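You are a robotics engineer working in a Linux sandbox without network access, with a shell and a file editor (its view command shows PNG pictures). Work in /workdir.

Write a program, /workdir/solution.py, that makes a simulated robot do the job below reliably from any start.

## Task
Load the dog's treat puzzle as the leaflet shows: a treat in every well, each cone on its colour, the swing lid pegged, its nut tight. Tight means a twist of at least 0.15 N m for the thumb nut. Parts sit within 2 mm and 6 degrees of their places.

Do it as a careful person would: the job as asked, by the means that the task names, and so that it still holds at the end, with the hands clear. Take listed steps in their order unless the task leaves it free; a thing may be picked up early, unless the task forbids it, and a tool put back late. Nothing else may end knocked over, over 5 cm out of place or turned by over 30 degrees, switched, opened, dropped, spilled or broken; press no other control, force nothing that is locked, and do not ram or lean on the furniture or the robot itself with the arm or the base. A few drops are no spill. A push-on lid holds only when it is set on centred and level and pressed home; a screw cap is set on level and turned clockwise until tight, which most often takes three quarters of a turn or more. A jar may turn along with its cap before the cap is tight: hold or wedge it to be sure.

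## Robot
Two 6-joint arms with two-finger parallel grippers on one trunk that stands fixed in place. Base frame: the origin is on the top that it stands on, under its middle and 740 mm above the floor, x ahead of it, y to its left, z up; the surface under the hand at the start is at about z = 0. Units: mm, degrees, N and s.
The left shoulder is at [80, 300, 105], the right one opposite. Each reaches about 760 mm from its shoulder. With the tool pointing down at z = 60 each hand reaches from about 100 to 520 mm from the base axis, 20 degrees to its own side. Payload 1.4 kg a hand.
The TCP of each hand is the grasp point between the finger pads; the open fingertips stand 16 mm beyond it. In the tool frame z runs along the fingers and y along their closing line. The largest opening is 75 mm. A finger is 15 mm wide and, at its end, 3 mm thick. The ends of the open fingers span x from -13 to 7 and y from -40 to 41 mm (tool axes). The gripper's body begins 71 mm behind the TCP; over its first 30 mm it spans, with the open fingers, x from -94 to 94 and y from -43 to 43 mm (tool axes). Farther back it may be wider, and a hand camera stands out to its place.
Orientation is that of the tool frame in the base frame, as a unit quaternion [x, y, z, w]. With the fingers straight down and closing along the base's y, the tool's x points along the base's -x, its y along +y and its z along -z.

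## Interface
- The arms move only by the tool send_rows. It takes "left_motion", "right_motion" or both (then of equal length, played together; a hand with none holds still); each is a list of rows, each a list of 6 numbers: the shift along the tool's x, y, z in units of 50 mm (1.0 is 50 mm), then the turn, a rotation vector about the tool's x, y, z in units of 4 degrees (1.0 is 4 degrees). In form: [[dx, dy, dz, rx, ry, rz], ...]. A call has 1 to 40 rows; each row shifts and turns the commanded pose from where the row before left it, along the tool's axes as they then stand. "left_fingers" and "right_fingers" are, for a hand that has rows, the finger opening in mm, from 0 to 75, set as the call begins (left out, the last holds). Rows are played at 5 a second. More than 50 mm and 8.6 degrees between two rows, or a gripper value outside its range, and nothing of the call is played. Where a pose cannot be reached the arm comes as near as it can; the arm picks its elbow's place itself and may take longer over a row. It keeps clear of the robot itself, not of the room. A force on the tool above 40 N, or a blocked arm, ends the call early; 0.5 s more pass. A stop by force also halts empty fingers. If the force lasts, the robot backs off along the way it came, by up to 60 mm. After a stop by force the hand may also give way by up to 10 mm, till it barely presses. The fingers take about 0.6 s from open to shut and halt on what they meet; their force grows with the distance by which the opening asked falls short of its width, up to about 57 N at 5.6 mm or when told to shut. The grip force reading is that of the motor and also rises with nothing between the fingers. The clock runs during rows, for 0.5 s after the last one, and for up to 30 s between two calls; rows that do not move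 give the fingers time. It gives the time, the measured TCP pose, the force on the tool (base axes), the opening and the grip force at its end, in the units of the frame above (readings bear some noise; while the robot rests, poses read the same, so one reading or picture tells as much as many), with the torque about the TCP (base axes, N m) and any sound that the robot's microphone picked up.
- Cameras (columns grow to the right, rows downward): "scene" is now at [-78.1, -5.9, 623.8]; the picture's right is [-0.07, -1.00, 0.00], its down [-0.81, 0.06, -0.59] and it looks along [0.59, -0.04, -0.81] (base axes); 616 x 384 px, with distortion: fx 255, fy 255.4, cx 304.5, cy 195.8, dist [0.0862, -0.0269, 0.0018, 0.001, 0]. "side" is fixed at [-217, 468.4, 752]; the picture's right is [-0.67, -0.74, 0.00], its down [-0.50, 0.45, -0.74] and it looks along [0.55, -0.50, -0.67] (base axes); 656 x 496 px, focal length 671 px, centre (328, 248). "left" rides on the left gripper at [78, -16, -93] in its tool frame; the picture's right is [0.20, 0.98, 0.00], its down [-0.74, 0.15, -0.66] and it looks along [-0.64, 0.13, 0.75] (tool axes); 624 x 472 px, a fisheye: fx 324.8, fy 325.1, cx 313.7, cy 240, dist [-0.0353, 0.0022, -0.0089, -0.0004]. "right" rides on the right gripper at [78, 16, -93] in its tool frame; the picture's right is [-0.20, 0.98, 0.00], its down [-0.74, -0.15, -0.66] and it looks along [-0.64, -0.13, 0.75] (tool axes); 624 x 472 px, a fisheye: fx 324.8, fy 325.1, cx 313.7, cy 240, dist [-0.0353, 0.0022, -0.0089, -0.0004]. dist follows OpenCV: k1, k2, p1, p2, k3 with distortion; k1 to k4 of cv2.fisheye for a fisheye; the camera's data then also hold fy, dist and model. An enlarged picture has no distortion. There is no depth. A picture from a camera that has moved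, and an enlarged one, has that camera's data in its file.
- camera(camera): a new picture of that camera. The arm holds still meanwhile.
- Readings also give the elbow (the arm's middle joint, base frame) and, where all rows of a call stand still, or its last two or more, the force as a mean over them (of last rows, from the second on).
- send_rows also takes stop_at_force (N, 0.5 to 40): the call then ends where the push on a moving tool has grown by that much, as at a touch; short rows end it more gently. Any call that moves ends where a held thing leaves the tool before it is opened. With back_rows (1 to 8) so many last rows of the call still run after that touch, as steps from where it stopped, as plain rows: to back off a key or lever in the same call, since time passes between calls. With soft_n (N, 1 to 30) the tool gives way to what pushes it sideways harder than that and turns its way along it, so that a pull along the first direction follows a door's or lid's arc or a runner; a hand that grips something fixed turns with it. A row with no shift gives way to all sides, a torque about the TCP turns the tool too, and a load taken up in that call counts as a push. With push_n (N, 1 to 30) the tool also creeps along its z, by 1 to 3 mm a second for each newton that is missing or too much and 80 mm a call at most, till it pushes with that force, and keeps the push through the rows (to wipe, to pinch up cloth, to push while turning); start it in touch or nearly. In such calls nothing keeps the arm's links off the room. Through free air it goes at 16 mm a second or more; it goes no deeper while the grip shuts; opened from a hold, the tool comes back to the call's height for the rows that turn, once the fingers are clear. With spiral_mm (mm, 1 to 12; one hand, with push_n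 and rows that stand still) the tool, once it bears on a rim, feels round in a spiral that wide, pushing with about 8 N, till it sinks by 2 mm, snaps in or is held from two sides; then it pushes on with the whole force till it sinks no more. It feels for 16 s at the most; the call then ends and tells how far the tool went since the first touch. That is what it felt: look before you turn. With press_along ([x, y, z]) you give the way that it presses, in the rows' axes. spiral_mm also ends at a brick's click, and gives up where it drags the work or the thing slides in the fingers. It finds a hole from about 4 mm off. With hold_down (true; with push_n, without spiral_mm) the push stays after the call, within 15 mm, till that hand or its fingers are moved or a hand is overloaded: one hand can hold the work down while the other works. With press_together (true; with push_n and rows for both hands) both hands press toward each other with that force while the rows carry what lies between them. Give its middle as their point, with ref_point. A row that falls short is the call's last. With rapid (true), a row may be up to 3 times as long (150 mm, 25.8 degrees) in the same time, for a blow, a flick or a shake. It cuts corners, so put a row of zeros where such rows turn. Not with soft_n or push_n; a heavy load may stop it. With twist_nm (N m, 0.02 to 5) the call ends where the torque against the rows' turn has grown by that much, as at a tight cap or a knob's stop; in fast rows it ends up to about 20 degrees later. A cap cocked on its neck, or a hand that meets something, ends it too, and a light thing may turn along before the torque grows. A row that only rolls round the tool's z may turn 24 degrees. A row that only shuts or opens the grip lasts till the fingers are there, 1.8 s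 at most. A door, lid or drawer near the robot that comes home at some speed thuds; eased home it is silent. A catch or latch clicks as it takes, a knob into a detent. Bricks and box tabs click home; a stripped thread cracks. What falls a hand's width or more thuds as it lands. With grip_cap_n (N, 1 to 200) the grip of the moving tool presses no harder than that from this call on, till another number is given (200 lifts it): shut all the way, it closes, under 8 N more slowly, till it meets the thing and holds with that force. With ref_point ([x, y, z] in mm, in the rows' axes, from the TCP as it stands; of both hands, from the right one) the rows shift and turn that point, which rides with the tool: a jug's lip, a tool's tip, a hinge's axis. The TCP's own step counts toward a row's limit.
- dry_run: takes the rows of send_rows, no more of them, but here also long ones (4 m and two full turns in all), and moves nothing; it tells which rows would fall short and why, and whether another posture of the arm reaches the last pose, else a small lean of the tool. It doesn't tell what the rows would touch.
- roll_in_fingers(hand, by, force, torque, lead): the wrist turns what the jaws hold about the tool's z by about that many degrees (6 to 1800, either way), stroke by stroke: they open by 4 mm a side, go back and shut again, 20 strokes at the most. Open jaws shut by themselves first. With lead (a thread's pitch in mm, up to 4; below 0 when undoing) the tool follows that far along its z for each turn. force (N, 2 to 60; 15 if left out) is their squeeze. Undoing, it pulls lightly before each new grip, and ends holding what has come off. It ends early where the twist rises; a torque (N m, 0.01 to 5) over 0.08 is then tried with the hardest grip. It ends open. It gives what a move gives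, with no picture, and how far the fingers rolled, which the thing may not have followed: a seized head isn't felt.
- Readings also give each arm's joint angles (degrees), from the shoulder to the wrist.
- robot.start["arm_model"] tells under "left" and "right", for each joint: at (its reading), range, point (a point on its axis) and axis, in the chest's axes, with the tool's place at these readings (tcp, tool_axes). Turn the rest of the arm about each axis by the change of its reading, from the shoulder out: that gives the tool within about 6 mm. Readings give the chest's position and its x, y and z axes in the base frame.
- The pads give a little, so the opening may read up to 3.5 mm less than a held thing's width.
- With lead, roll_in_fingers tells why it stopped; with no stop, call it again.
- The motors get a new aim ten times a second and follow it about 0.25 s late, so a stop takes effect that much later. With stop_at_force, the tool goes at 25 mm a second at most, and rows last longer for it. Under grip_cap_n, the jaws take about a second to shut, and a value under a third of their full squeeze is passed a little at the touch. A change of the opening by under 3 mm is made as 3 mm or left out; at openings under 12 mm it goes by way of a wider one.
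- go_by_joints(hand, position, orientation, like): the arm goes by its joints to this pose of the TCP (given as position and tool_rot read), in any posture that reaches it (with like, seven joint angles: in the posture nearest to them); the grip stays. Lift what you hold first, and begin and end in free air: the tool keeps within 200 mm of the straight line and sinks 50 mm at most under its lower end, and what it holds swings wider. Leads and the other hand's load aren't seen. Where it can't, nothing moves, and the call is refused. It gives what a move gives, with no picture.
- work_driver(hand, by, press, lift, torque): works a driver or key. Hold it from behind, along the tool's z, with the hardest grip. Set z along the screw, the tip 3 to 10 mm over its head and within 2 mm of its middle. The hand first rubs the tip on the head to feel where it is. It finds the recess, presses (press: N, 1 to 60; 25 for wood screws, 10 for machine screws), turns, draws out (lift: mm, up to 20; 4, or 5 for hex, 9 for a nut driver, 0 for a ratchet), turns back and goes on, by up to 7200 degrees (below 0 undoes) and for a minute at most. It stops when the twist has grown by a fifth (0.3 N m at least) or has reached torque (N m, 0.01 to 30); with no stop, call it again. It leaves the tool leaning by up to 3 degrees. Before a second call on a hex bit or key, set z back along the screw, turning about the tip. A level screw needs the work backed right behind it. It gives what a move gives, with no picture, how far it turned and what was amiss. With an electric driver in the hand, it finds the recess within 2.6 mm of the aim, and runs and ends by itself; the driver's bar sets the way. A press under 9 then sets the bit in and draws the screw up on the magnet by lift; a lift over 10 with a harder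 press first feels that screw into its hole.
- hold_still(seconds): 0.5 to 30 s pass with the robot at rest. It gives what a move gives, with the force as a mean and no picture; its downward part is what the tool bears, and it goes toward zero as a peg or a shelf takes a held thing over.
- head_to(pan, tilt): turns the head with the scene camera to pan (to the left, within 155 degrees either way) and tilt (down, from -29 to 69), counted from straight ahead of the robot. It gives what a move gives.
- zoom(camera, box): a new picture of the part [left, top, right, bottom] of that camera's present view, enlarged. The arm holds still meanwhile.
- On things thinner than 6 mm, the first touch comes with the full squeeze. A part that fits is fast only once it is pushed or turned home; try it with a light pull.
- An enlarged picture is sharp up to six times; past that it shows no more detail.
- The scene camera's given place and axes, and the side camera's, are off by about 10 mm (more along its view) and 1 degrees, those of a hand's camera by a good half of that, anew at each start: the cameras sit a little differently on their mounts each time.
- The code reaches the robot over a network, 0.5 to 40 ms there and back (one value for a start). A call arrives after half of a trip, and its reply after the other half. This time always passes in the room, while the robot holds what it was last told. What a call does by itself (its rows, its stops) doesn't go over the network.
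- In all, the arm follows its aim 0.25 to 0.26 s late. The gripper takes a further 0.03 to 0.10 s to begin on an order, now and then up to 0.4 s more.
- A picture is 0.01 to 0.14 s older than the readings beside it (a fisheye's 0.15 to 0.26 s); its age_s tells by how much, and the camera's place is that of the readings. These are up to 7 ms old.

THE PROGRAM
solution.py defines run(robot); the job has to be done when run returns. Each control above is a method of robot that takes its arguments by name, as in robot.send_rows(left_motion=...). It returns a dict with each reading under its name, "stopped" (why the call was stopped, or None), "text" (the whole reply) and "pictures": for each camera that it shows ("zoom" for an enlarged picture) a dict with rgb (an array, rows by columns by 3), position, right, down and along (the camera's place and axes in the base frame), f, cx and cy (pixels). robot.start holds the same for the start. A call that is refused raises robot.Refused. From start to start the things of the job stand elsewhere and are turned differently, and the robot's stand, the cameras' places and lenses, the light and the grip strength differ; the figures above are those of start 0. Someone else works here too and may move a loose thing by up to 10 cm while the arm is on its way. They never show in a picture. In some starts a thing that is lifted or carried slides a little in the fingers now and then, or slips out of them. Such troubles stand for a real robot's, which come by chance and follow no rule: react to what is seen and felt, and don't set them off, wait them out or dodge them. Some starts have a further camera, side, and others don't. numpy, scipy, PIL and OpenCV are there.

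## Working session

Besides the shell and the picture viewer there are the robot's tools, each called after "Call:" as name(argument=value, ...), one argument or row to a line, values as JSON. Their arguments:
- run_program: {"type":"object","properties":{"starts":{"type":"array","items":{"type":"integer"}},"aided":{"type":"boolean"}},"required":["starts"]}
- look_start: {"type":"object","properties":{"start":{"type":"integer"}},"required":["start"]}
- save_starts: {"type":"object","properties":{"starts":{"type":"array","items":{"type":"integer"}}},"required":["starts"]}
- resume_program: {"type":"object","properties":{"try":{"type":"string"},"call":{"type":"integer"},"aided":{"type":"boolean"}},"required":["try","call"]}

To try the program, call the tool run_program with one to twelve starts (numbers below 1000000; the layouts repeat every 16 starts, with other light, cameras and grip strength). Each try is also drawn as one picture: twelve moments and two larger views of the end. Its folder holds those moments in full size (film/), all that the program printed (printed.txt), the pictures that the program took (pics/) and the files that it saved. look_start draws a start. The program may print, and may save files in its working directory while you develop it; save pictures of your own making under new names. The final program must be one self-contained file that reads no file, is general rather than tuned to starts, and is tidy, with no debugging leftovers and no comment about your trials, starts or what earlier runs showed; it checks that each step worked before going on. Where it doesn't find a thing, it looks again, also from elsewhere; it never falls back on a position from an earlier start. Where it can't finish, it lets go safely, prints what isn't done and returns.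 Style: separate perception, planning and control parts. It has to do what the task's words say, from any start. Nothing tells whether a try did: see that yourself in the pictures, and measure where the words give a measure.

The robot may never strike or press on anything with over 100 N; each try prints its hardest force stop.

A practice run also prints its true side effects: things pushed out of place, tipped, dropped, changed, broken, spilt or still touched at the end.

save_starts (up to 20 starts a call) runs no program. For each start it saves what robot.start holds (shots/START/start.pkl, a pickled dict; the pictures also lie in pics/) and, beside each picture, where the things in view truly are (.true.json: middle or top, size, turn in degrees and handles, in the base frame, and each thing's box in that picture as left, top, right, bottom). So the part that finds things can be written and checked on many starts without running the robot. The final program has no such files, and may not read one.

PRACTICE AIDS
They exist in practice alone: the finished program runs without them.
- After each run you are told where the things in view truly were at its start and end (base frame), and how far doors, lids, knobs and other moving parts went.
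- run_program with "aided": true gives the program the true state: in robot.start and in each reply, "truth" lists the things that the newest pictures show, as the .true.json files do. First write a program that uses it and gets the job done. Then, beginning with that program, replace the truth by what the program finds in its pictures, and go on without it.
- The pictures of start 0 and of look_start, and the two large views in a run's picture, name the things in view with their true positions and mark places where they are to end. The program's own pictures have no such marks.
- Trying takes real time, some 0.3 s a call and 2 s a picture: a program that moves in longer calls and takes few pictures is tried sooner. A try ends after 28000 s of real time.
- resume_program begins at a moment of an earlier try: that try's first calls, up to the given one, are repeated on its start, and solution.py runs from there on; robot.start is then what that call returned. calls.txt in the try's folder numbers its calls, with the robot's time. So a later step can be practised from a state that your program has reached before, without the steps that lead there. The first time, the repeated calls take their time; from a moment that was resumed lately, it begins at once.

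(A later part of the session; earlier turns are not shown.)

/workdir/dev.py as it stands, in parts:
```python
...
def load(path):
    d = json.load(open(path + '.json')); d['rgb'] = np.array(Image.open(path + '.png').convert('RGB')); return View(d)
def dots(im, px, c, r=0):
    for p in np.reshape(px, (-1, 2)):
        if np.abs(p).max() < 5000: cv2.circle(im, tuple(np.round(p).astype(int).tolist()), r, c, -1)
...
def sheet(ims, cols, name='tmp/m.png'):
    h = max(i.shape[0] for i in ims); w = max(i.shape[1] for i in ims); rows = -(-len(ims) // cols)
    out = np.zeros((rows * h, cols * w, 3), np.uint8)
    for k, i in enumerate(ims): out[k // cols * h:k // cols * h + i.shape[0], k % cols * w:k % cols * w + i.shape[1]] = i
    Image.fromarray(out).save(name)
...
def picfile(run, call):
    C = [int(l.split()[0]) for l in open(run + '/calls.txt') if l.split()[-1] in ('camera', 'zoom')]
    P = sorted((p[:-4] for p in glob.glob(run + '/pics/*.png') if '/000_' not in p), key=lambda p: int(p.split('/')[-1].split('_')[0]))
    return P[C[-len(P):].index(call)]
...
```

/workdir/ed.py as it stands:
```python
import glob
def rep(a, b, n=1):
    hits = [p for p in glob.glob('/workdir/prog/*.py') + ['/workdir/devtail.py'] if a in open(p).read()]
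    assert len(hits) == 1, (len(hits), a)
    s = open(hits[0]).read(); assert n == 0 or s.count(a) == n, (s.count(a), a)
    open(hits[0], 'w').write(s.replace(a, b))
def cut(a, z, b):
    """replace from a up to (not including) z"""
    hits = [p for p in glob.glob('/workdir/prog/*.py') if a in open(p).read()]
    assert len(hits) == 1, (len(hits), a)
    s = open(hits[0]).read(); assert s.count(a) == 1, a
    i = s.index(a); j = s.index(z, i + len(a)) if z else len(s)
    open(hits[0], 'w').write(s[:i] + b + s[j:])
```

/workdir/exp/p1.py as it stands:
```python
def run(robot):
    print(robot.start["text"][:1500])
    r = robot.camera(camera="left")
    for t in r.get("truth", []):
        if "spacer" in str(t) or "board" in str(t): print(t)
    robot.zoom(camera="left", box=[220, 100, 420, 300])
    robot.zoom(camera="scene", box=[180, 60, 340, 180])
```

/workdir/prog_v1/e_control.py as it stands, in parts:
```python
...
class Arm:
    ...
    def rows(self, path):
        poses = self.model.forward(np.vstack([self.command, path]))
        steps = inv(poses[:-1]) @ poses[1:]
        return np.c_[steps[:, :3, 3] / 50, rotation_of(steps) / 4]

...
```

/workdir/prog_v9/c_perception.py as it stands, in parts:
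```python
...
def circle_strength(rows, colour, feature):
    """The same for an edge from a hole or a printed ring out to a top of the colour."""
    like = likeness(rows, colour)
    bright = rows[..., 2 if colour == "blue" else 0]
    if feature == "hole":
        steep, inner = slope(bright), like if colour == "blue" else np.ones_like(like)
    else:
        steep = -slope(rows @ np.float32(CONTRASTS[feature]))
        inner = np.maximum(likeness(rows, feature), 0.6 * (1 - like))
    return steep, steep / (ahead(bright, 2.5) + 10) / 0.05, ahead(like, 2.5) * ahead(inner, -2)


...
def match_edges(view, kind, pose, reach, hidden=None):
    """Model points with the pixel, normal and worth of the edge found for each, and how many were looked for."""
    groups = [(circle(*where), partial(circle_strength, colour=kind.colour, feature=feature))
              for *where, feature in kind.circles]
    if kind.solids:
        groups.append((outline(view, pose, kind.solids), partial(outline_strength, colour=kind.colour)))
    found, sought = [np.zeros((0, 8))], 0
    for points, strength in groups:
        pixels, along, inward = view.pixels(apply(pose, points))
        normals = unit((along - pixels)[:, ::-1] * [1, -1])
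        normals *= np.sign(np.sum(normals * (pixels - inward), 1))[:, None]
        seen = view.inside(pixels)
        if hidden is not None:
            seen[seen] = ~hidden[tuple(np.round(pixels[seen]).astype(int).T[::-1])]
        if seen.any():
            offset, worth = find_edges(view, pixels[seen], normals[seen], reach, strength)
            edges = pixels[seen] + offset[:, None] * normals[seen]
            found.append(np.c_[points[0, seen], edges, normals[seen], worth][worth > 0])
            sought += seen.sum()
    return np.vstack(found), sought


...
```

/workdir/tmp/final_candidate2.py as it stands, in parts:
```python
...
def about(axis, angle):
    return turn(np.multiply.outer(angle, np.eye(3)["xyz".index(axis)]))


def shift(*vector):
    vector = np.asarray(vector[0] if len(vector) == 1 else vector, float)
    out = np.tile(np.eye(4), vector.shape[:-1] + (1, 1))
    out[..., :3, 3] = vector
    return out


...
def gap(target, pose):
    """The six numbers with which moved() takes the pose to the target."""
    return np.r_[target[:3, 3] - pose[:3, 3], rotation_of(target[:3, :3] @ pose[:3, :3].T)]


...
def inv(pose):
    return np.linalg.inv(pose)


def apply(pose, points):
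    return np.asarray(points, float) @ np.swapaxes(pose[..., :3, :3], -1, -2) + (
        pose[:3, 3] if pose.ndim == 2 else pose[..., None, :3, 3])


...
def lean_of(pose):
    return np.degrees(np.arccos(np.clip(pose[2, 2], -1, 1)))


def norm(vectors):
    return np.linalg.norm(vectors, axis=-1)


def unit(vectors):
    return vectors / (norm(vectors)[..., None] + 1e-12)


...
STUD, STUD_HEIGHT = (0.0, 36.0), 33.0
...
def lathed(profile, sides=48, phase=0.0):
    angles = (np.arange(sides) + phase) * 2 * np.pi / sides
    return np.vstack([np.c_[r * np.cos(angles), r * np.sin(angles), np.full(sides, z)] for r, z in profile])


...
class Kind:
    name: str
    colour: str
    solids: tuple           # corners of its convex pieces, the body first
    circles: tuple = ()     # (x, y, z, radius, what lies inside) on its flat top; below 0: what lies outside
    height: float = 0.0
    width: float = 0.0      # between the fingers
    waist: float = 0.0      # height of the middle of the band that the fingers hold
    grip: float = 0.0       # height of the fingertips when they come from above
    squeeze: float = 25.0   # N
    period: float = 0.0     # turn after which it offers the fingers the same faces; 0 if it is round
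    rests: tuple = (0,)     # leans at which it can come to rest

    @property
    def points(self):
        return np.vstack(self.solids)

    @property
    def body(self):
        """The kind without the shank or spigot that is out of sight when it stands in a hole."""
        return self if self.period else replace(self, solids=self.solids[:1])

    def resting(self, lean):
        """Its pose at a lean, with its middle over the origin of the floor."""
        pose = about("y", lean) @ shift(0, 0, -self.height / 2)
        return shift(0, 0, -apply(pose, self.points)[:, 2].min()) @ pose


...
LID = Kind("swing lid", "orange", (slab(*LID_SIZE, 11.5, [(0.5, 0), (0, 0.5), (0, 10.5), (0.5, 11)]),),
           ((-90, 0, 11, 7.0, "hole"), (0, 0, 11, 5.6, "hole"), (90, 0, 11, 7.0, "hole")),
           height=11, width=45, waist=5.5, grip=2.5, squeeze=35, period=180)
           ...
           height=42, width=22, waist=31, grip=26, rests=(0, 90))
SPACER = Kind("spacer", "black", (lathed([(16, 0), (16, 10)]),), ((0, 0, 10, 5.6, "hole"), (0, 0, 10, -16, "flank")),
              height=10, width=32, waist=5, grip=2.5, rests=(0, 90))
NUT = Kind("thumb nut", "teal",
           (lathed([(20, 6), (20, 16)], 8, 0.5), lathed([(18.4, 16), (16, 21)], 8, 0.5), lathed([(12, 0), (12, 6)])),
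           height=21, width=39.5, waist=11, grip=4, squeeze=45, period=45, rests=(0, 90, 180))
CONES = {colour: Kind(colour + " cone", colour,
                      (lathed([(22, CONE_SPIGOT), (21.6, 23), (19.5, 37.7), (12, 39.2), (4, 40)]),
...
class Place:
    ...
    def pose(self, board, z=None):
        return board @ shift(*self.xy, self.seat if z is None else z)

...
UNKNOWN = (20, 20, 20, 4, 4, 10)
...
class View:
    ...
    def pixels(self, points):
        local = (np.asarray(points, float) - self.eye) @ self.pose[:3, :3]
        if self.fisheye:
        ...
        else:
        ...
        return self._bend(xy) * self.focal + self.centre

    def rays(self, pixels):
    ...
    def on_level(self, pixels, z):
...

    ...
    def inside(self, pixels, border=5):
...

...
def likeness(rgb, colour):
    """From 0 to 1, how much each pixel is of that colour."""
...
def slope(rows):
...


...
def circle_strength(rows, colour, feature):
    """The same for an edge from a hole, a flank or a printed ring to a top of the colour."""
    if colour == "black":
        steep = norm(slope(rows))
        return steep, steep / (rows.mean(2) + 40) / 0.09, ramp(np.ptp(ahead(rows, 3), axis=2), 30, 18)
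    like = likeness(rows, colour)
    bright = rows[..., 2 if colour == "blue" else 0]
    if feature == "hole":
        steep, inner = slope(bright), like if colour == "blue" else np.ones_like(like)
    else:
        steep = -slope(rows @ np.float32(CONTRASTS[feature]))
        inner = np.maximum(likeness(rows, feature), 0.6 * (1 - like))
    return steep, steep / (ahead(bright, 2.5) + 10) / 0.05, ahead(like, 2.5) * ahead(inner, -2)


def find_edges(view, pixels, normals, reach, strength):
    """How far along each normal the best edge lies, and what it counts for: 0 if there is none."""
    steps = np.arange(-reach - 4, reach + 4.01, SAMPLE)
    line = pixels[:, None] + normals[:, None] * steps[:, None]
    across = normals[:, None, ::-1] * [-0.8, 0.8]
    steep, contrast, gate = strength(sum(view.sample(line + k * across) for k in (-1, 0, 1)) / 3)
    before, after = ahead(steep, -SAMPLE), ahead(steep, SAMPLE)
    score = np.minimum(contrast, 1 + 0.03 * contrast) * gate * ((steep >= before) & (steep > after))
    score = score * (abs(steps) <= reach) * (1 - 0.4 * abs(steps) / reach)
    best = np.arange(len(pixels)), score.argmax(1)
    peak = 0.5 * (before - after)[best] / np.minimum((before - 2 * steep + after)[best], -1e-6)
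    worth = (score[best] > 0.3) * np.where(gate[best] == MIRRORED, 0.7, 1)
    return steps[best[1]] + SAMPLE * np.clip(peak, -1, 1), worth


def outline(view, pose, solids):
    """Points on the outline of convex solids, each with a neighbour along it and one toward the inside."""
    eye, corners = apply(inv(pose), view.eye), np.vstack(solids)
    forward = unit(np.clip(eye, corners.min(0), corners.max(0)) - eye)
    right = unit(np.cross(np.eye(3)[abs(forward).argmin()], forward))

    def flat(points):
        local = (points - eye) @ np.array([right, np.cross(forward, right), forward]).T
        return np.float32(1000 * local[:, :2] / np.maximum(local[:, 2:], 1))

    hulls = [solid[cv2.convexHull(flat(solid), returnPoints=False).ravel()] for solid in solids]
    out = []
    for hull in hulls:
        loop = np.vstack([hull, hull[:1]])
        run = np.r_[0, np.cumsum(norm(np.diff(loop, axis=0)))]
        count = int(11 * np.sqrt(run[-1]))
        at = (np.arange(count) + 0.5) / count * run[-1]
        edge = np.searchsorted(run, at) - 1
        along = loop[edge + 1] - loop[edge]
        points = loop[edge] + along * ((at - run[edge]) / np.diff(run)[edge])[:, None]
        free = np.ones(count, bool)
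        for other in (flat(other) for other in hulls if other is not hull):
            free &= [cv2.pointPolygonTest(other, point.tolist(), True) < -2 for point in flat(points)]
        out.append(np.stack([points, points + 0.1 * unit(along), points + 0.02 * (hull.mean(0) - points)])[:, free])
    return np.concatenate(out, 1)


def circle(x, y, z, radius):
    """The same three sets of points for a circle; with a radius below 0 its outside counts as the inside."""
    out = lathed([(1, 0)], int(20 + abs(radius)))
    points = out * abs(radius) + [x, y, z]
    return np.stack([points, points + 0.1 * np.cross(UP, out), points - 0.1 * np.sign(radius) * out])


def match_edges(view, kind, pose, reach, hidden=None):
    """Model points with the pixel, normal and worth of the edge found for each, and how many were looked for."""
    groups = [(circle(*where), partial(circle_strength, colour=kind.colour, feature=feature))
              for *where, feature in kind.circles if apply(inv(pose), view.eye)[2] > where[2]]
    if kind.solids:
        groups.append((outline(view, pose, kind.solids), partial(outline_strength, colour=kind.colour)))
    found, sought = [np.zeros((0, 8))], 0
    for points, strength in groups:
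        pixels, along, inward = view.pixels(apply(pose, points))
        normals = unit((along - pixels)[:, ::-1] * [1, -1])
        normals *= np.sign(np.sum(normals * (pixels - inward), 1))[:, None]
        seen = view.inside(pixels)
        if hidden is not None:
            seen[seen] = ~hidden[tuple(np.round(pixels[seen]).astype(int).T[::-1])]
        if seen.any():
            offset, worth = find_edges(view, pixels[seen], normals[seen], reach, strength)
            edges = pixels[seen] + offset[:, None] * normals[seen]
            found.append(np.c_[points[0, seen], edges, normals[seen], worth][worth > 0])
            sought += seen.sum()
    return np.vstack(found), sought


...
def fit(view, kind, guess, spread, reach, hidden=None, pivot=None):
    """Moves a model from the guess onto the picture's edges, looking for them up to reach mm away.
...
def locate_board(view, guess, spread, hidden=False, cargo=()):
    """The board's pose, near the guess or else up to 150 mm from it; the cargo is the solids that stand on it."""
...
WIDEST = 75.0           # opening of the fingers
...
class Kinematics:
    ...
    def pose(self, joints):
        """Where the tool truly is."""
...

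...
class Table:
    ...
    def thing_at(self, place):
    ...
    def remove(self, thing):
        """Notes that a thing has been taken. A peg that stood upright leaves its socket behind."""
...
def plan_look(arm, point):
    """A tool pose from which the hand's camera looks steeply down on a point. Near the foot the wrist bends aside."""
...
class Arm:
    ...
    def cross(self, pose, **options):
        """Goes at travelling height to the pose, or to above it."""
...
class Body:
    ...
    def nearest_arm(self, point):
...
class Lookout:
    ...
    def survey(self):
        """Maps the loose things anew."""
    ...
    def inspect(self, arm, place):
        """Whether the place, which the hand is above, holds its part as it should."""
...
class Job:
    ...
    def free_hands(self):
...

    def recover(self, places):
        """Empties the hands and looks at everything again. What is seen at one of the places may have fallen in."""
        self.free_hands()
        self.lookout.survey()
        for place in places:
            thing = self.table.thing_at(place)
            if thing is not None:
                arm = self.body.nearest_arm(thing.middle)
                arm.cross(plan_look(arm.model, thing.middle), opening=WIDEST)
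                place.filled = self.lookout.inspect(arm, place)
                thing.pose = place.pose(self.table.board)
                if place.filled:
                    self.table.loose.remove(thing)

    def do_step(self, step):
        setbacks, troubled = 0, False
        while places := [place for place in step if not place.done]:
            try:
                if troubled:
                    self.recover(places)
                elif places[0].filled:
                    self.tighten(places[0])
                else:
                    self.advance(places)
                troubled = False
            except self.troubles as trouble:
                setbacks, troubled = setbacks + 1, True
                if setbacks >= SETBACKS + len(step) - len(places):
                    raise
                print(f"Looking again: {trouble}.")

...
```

```bash
cd /workdir && export PYTHONPATH=.:$PYTHONPATH; awk '$1>=480 && $1<=720 {printf "%s:%s:%s ", $1, int($2), substr($4,1,4)}' runs/062_start157/calls.txt | sed 's/:send//g' | fold -w 220
```

```text
480:708:dry_ 481:709 482:710 483:711 484:714 485:718 486:718:zoom 487:719 488:720 489:722 490:724 491:725 492:727 493:727:dry_ 494:728 495:731 496:731:zoom 497:731:came 498:731:dry_ 499:732 500:735 501:735:zoom 502:735:c
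ame 503:736 504:737 505:740 506:744 507:747 508:750 509:750:zoom 510:751:came 511:752 512:755 513:759 514:759:zoom 515:759:came 516:760 517:761 518:762 519:765 520:767 521:768 522:769 523:770 524:770:came 525:770:zoom 52
6:772 527:779 528:779:came 529:779:zoom 530:779:came 531:779:zoom 532:779:zoom 533:779:zoom 534:779:zoom 535:779:zoom 536:779:zoom 537:785 538:785:came 539:785:zoom 540:785:dry_ 541:789 542:789:came 543:789:zoom 544:790:
dry_ 545:791 546:792 547:796 548:799 549:799:zoom 550:800 551:801 552:802 553:805 554:807 555:807:dry_ 556:809 557:809:zoom 558:809:came 559:810 560:811 561:815 562:815:zoom 563:815:came 564:819 565:822 566:822:zoom 567:
822:came 568:823 569:824 570:826 571:829 572:831 573:832 574:833 575:834 576:834:came 577:834:zoom 578:843 579:843:came 580:844 581:845 582:849 583:849:came 584:850 585:851 586:854 587:855 588:857 589:857 590:859 591:859
:came 592:860 593:863 594:866 595:867 596:876 597:877 598:878 599:878:came 600:886 601:889 602:892 603:893 604:902 605:903 606:904 607:904:came 608:912 609:915 610:918 611:919 612:928 613:929 614:931 615:931:came 616:938
 617:942 618:945 619:947 620:948 621:949 622:958 623:958:came 624:958:zoom 625:958:came 626:958:zoom 627:958:zoom 628:958:zoom 629:958:zoom 630:958:zoom 631:958:zoom 632:967 633:967:came 634:968 635:969 636:973 637:973:c
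ame 638:974 639:975 640:978 641:979 642:980 643:982 644:982:came 645:983 646:986 647:989 648:993 649:994 650:996 651:996 652:1005 653:1005:came 654:1005:zoom 655:1005:came 656:1005:zoom 657:1005:zoom 658:1005:zoom 659:10
05:zoom 660:1005:zoom 661:1005:zoom 662:1014 663:1014:came 664:1015 665:1016 666:1020 667:1020:came 668:1021 669:1022 670:1025 671:1026 672:1028 673:1029 674:1029:came 675:1030 676:1033 677:1036 678:1038 679:1040 680:104
1 681:1049 682:1049:came 683:1049:zoom 684:1049:came 685:1049:zoom 686:1049:zoom 687:1049:zoom 688:1049:zoom 689:1050:zoom 690:1050:zoom 691:1059 692:1059:came 693:1060 694:1060 695:1064 696:1067 697:1067:came 698:1068 6
99:1069 700:1072 701:1074 702:1075 703:1076 704:1076:came 705:1077 706:1081 707:1084 708:1085 709:1087 710:1088 711:1096 712:1096:came 713:1096:zoom 714:1096:came 715:1096:zoom 716:1096:zoom 717:1096:zoom 718:1096:zoom 7
19:1097:zoom 720:1097:zoom 
```

View /workdir/runs/062_start157/film.png

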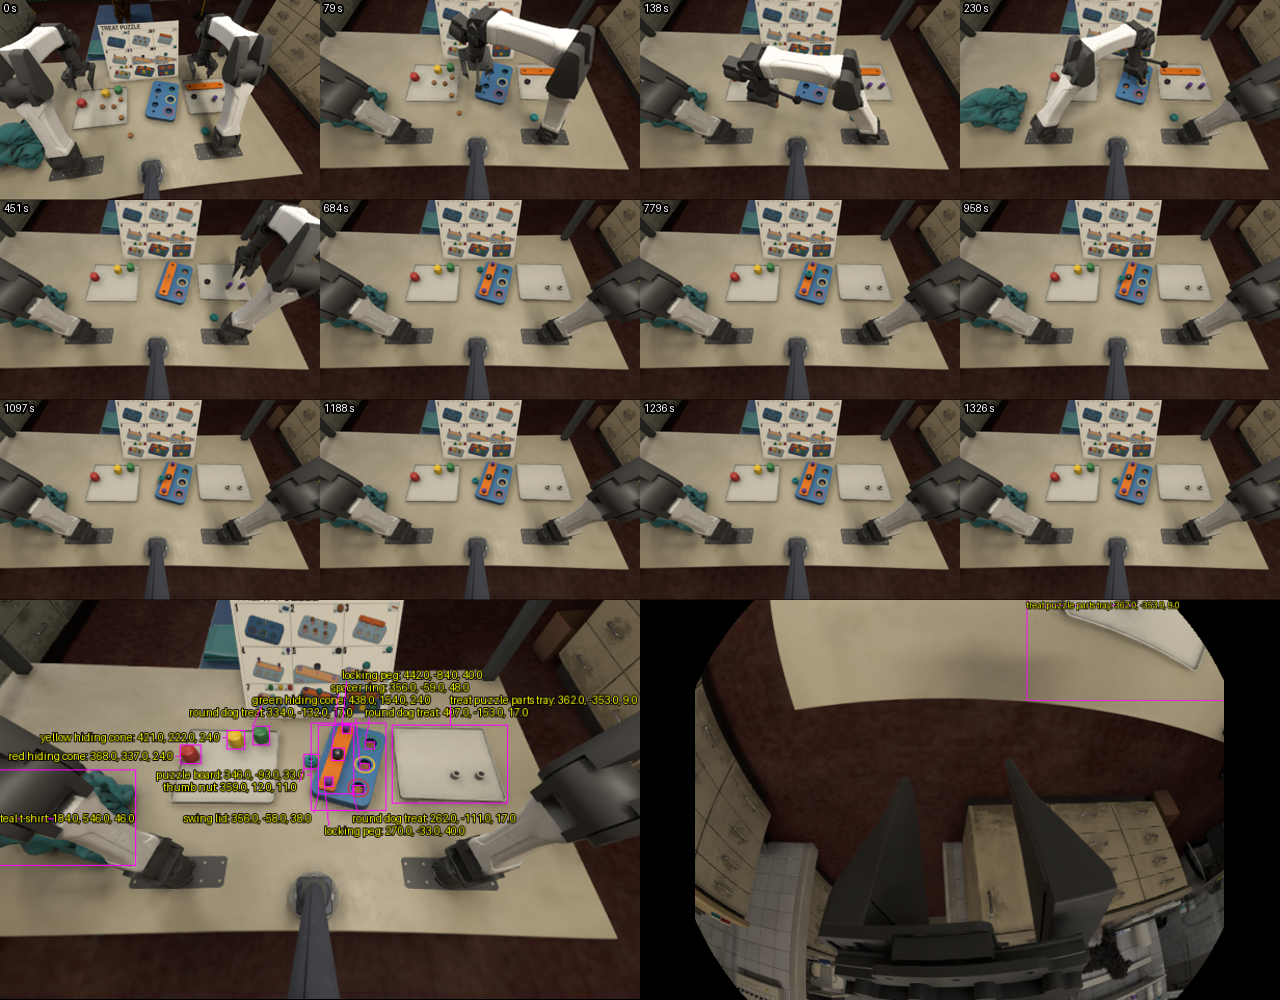

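```bash
cd /workdir && export PYTHONPATH=.:$PYTHONPATH; awk '$1>=395 && $1<=480 {printf "%s:%s:%s ", $1, int($2), substr($4,1,4)}' runs/062_start157/calls.txt | sed 's/:send//g' | fold -w 220; cat > tmp/t79.py <<'EOF'
exec(open('dev.py').read())
run='runs/'+sys.argv[1]; ims=[]
for c in sys.argv[2:]:
    p=picfile(run,int(c)); im=np.array(Image.open(p+'.png').convert('RGB')); s=370/max(im.shape[:2]); im=cv2.resize(im,None,fx=s,fy=s,interpolation=cv2.INTER_AREA)
    d=json.load(open(p+'.json')); cv2.putText(im,'%s %.0f'%(c,np.degrees(np.arccos(-d['along'][2]))),(4,18),0,.6,(255,255,0),2); ims.append(im)
sheet(ims,5)
EOF
python3 tmp/t79.py 062_start157 486 496 501 509 514 524 525 539 543 549 557 562 566 576 577 579 583 591 615 624
```

```text
395:577 396:578 397:581 398:581:zoom 399:581:came 400:584 401:585:zoom 402:585:came 403:588 404:588:zoom 405:588:came 406:589 407:590 408:591 409:593 410:593 411:603 412:604 413:605 414:607 415:608 416:608:came 417:608:z
oom 418:613 419:619 420:619:came 421:619:zoom 422:620:dry_ 423:624 424:626 425:630 426:630:zoom 427:631 428:632 429:634 430:636 431:638 432:638:dry_ 433:644 434:644:zoom 435:644:came 436:645 437:646 438:650 439:653 440:6
53:zoom 441:653:came 442:657 443:657:zoom 444:657:came 445:658 446:659 447:670 448:672 449:673 450:674 451:675 452:684 453:684:came 454:684:zoom 455:684:came 456:684:zoom 457:684:zoom 458:684:zoom 459:684:zoom 460:684:zo
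om 461:684:zoom 462:685:dry_ 463:691 464:691:came 465:691:zoom 466:700 467:700:came 468:700:zoom 469:700:came 470:700:zoom 471:700:zoom 472:700:zoom 473:700:zoom 474:700:zoom 475:701:zoom 476:701:dry_ 477:708 478:708:cam
e 479:708:zoom 480:708:dry_ 
```

View /workdir/tmp/m.png

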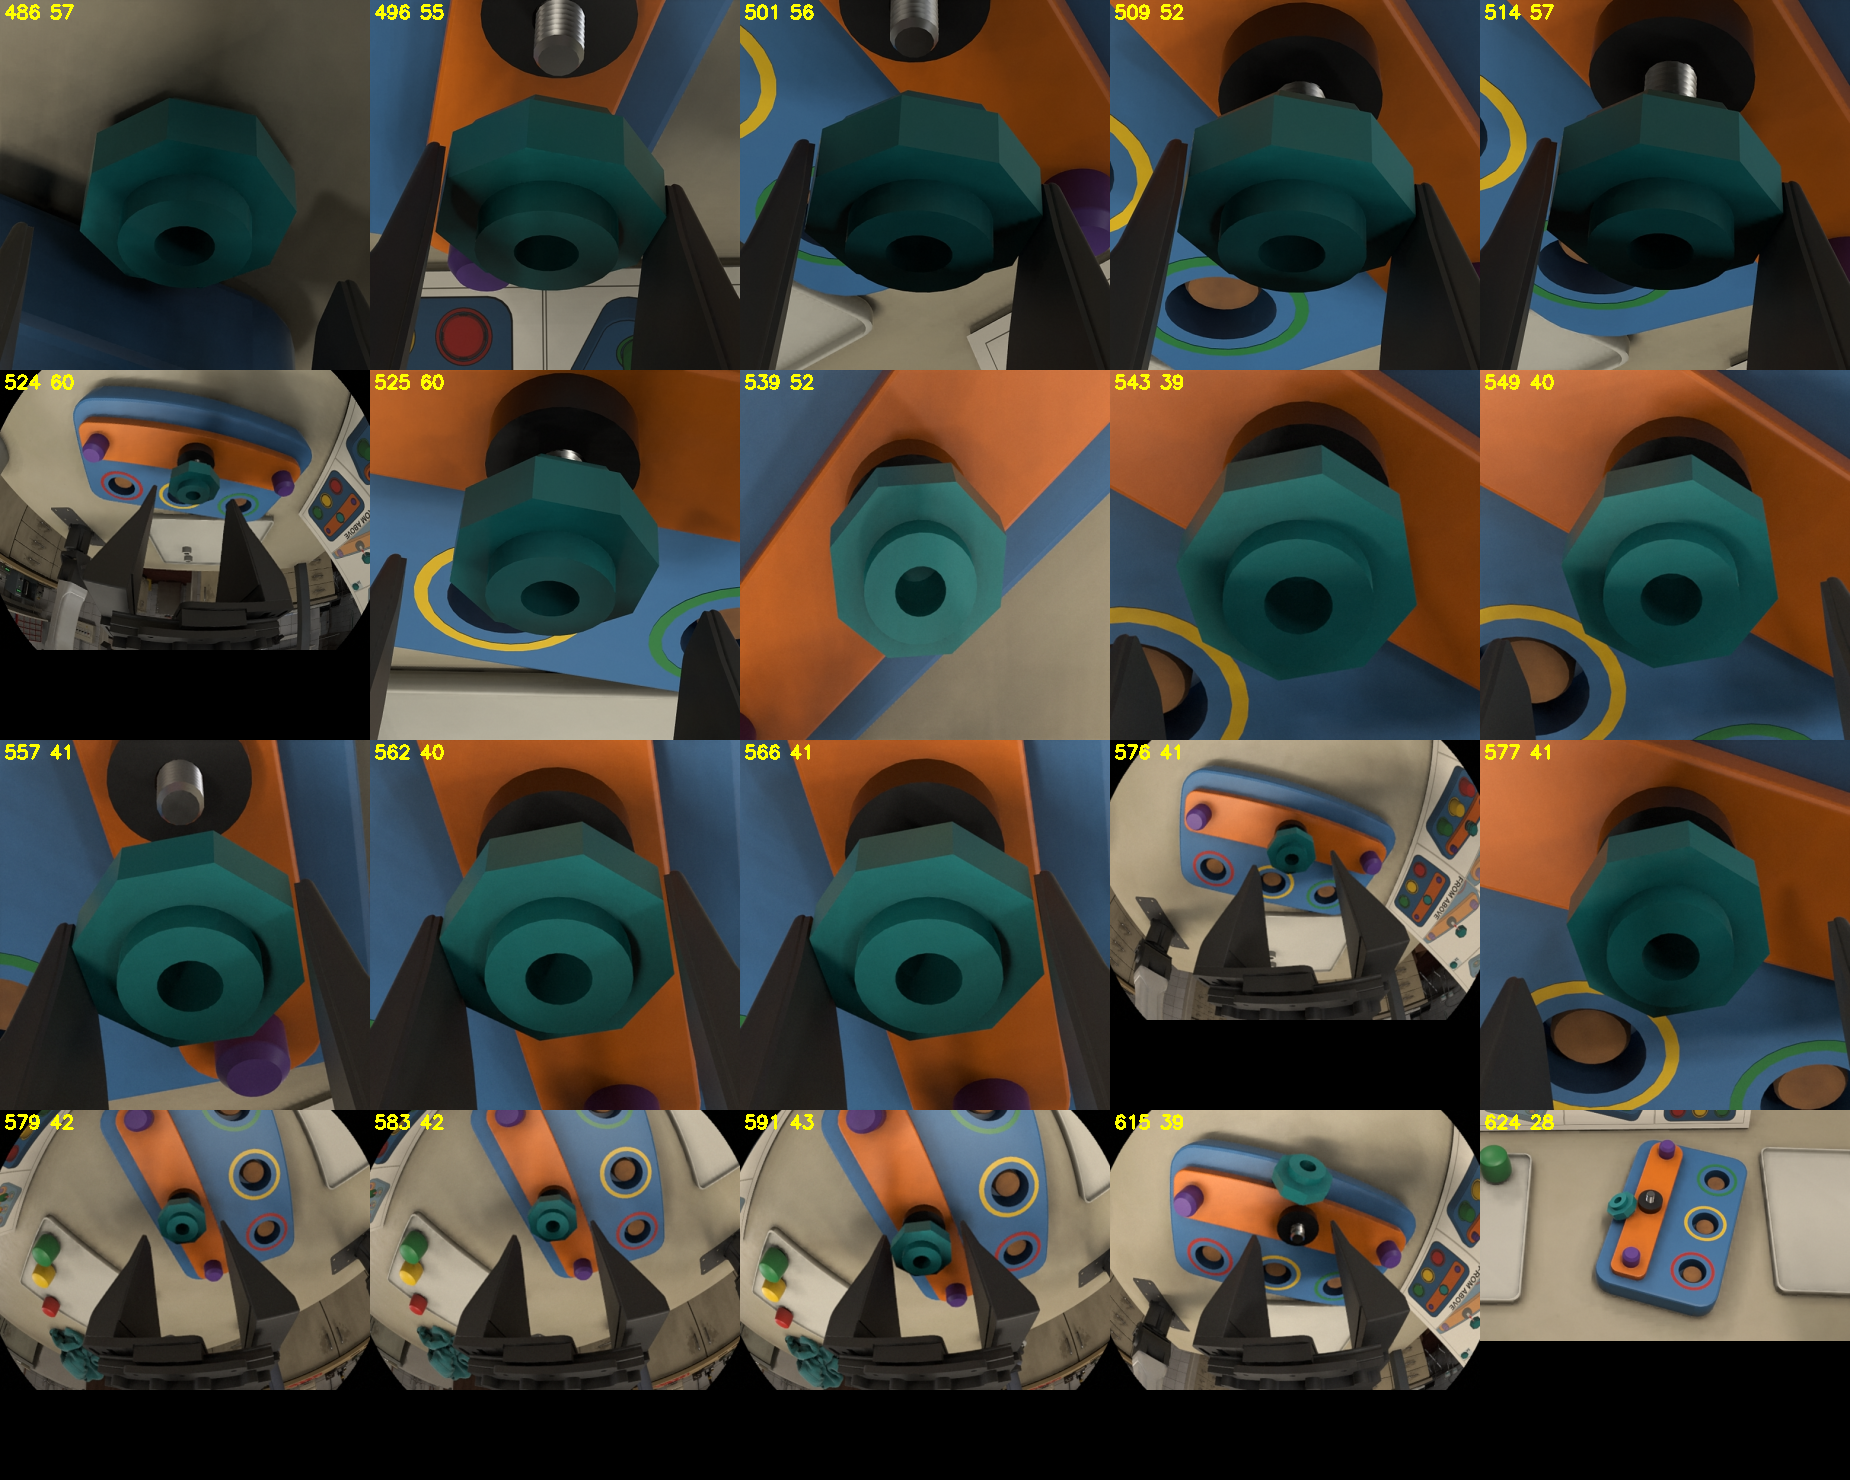

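```bash
cd /workdir && export PYTHONPATH=.:$PYTHONPATH; python3 tmp/t79.py 062_start157 420 421 426 434 435 440 441 443 444 454 464 465 478 479 486; python3 - <<'EOF'
exec(open('dev.py').read())
for c in (426,434,440,443):
    d=json.load(open(picfile('runs/062_start157',c)+'.json')); print(c,np.round(d['position'],1),np.round(d['along'],3),d['f'])
EOF
cp exp/p1.py solution.py; sed -i 's/"spacer" in/"nut" in/; s/camera="left"/camera="right"/g' solution.py
```

```text
426 [ 131.9 -226.   161.8] [ 0.24 -0.26 -0.94] 1420.8
434 [ 366.5 -109.3  225.3] [-0.19  0.4  -0.9 ] 1330.2
440 [ 366.1 -104.2  204.7] [-0.16  0.39 -0.91] 1330.2
443 [ 365.4 -103.8  206.3] [-0.15  0.38 -0.91] 1339.1
```

View /workdir/tmp/m.png

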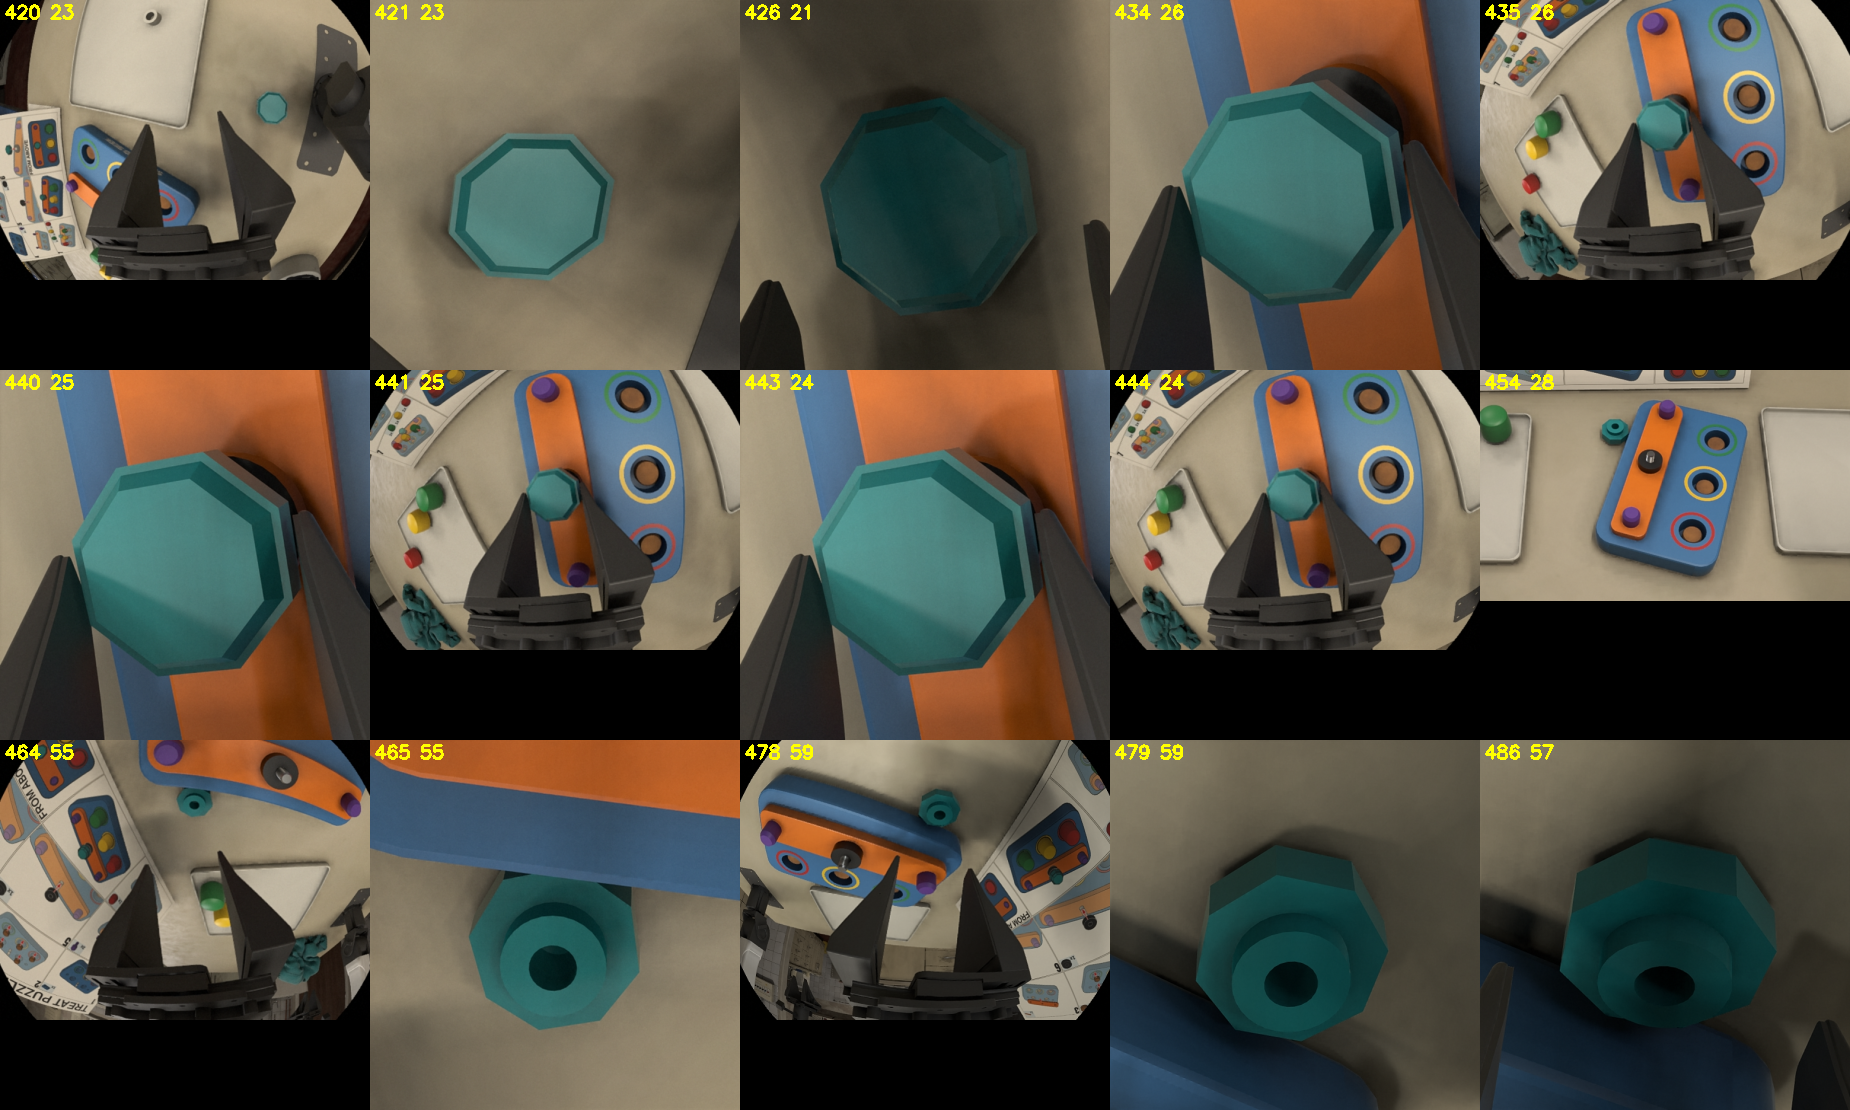

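```bash
cd /workdir && export PYTHONPATH=.:$PYTHONPATH; cp tmp/final_candidate2.py solution.py; cp -r prog prog_v10; cat > tmp/ed74.py <<'EOF'
from ed import *
rep('''    height: float = 0.0
    width: float = 0.0      # between''','''    creases: tuple = ()     # corners of the level loops at which its top or its foot meets a flank
    height: float = 0.0
    width: float = 0.0      # between''')
rep('''((0, 0, 10, 5.6, "hole"), (0, 0, 10, -16, "flank")),
''','''creases=(lathed([(5.6, 10)]), lathed([(16, 10)])),
''')
rep('''lathed([(12, 0), (12, 6)])),
''','''lathed([(12, 0), (12, 6)])),
           creases=(lathed([(16, 21)], 8, 0.5), lathed([(12, 0)]), lathed([(5, 0)])),
''')
cut('''    """The same for an edge from a hole, a flank''','''    like = likeness(rows, colour)''','''    """The same for an edge from a hole or a printed ring out to a top of the colour."""
''')
rep('''def find_edges(view''','''def crease_strength(rows):
    """The same for an edge between two faces of a part, of which either may be the brighter."""
    steep = norm(slope(rows))
    return steep, steep / (rows.mean(2) + 40) / 0.09, np.ones_like(steep)


def find_edges(view''')
rep('''def outline(view, pose, solids):
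    """Points on the outline of convex solids, each with a neighbour along it and one toward the inside."""
''','''def along_loop(corners, density):
    """Points on a closed polygon, each with a neighbour along it and one toward the inside."""
    loop = np.vstack([corners, corners[:1]])
    run = np.r_[0, np.cumsum(norm(np.diff(loop, axis=0)))]
    count = int(density * np.sqrt(run[-1]))
    at = (np.arange(count) + 0.5) / count * run[-1]
    edge = np.searchsorted(run, at) - 1
    along = loop[edge + 1] - loop[edge]
    points = loop[edge] + along * ((at - run[edge]) / np.diff(run)[edge])[:, None]
    return np.stack([points, points + 0.1 * unit(along), points + 0.02 * (corners.mean(0) - points)])


def outline(view, pose, solids):
    """The same three sets of points for the outline of convex solids."""
''')
cut('''        loop = np.vstack([hull, hull[:1]])''','''    return np.concatenate(out, 1)''','''        points = along_loop(hull, 11)
        for other in (flat(other) for other in hulls if other is not hull):
            points = points[:, [cv2.pointPolygonTest(other, point.tolist(), True) < -2 for point in flat(points[0])]]
        out.append(points)
''')
rep('''The same three sets of points for a circle; with''','''The same for a circle; with''')
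rep('''              for *where, feature in kind.circles if apply(inv(pose), view.eye)[2] > where[2]]
''','''              for *where, feature in kind.circles]
    above = apply(inv(pose), view.eye)[2] > kind.height / 2
    groups += [(along_loop(loop, 4), crease_strength) for loop in kind.creases if (loop[0, 2] > 0) == above]
''')
cut('''    def recover(self, places):''','''    def do_step(''','''    def recover(self, places):
        """Empties the hands and looks at everything again: a part may have fallen into its place, or off it."""
        self.free_hands()
        self.lookout.survey()
        for place in places:
            thing, spot = self.table.thing_at(place), place.pose(self.table.board)
            if thing is not None or place.filled:
                arm = self.body.nearest_arm(spot[:3, 3])
                arm.cross(plan_look(arm.model, spot[:3, 3]), opening=WIDEST)
                place.filled = any(self.lookout.inspect(arm, replace(place, seat=place.seat - screwed))
                                   for screwed in np.arange(0, place.thread + 1, 3))
            if thing is not None:
                thing.pose = spot
                if place.filled:
                    self.table.loose.remove(thing)

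''')
EOF
python3 tmp/ed74.py; python3 - <<'EOF'
s=open('/workdir/prog/c_perception.py').read()
s=s.replace('''        points = along_loop(hull, 11)
        for other in (flat(other) for other in hulls if other is not hull):
            points = points[:, [cv2.pointPolygonTest(other, point.tolist(), True) < -2 for point in flat(points[0])]]
        out.append(points)
''','''        points = along_loop(hull, 11)
        free = np.ones(points.shape[1], bool)
        for other in (flat(other) for other in hulls if other is not hull):
            free &= [cv2.pointPolygonTest(other, point.tolist(), True) < -2 for point in flat(points[0])]
        out.append(points[:, free])
''')
open('/workdir/prog/c_perception.py','w').write(s)
EOF
cat > tmp/t80.py <<'EOF'
exec(open('dev.py').read())
run='runs/062_start157'; OLD=replace(NUT,creases=()); ims=[]
def ov(v,k,pose,txt):
    px=v.pixels(apply(pose,np.vstack([outline(v,pose,k.solids)[0]]))); im=np.clip(255*(v.image/255)**.6,0,255).astype(np.uint8)
    found,n=match_edges(v,k,pose,3,None); dots(im,px,(255,255,255),1); dots(im,found[:,3:5],(255,0,255),2)
    cv2.putText(im,txt,(4,20),0,.7,(255,255,0),2); return cv2.resize(im,(460,460))
cargo=[apply(shift(*STUD,0),LID.solids[0])]
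for c in (434,440,443):
    v=load(picfile(run,c)); w=load(picfile(run,c+1))
    b=locate_board(w,shift(346,-93,32)@about('z',-17),UNKNOWN,cargo=cargo); print('board',gap(b,shift(346,-93,32)@about('z',-17)))
    stud=b@shift(*STUD,33)
    mid=v.eye+v.rays(v.size/2)*125
    for k in (OLD,NUT):
        R=[fit(v,k,shift(mid-[0,0,10])@about('z',a),(20,20,20,12,12,15),8) for a in (0,15,30)]
        r=max(R,key=lambda f:f.merit); r=fit(v,k,r.pose,(20,20,20,12,12,15),2); p=inv(stud)@r.pose
        print(c,len(k.creases),'%.2f %d'%(r.share,r.edges),'foot',p[:3,3],'tilt %.1f'%lean_of(p),p[:3,2]); ims.append(ov(v,k,r.pose,str(c)))
for c in (465,479,486,539,543):
    v=load(picfile(run,c)); best={}
    mid=v.on_level(v.size/2,10 if c<500 else 75)
    for k in (OLD,NUT):
        for lean in (0,180):
            R=[fit(v,k,shift(mid+[x,y,-10])@about('z',a)@NUT.resting(lean),(20,20,8,4,4,15),10) for a in (0,15,30) for x,y in ((0,0),(6,0),(-6,0),(0,6),(0,-6))]
            r=best[k is NUT,lean]=max(R,key=lambda f:f.merit); print(c,len(k.creases),lean,'%.2f %d m%.1f'%(r.share,r.edges,r.merit),end=' | ')
    print(); ims.append(ov(v,NUT,best[True,180].pose,str(c)))
sheet(ims,4)
EOF
python3 tmp/t80.py; grep -h "cone.*lean 1[5-8][0-9]\|nut.*lean 1[5-8][0-9]" runs/*/trace.txt | head
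```

```text
board [-0.64  6.46 -4.38  0.86  0.89  1.66]
434 0 0.93 122 foot [-3.34 -4.24 25.11] tilt 3.5 [ 0.06 -0.03  1.  ]
434 3 0.95 161 foot [-3.36 -4.22 25.1 ] tilt 3.6 [ 0.06 -0.03  1.  ]
board [ 0.16  4.41 -4.58  0.86  0.91  1.43]
440 0 0.85 111 foot [-1.23  0.63  3.31] tilt 1.3 [ 0.02 -0.02  1.  ]
440 3 0.89 151 foot [-1.25  0.65  3.3 ] tilt 1.5 [ 0.02 -0.02  1.  ]
board [ 0.38  4.51 -4.55  0.84  0.92  1.43]
443 0 0.86 113 foot [-0.4  -0.14  4.3 ] tilt 0.6 [ 0.   -0.01  1.  ]
443 3 0.90 152 foot [-0.43 -0.11  4.28] tilt 0.8 [ 0.01 -0.01  1.  ]
465 0 0 0.49 52 m3.5 | 465 0 180 0.56 73 m4.8 | 465 3 0 0.48 69 m4.0 | 465 3 180 0.60 111 m6.3 | 
479 0 0 0.97 102 m9.8 | 479 0 180 0.98 128 m11.1 | 479 3 0 0.78 112 m8.3 | 479 3 180 0.87 163 m11.2 | 
486 0 0 0.69 86 m6.5 | 486 0 180 0.98 96 m9.6 | 486 3 0 0.56 97 m5.6 | 486 3 180 0.81 125 m9.1 | 
539 0 0 0.92 120 m10.1 | 539 0 180 0.92 120 m10.0 | 539 3 0 0.71 120 m7.7 | 539 3 180 0.81 151 m9.9 | 
543 0 0 0.94 112 m10.0 | 543 0 180 0.95 124 m10.6 | 543 3 0 0.76 111 m8.0 | 543 3 180 0.79 147 m9.6 | 
[452 681s] locate_resting thumb nut q=0.93/122/21 [ -1.    1.1  20.6 150.3  80.4  -1. ] at [ 147.6 -269.9   20.6] lean 170
[444 675s] locate_resting thumb nut q=0.87/113/30 [  -1.1    1.    13.7  -99.2 -150.1    0. ] at [ 144.9 -240.3   13.7] lean 180
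[772 1167s] locate_resting thumb nut q=0.81/97/30 [ -1.7   0.9  12.3  37.6 174.    0.6] at [ 143.5 -239.9   12.3] lean 178
```

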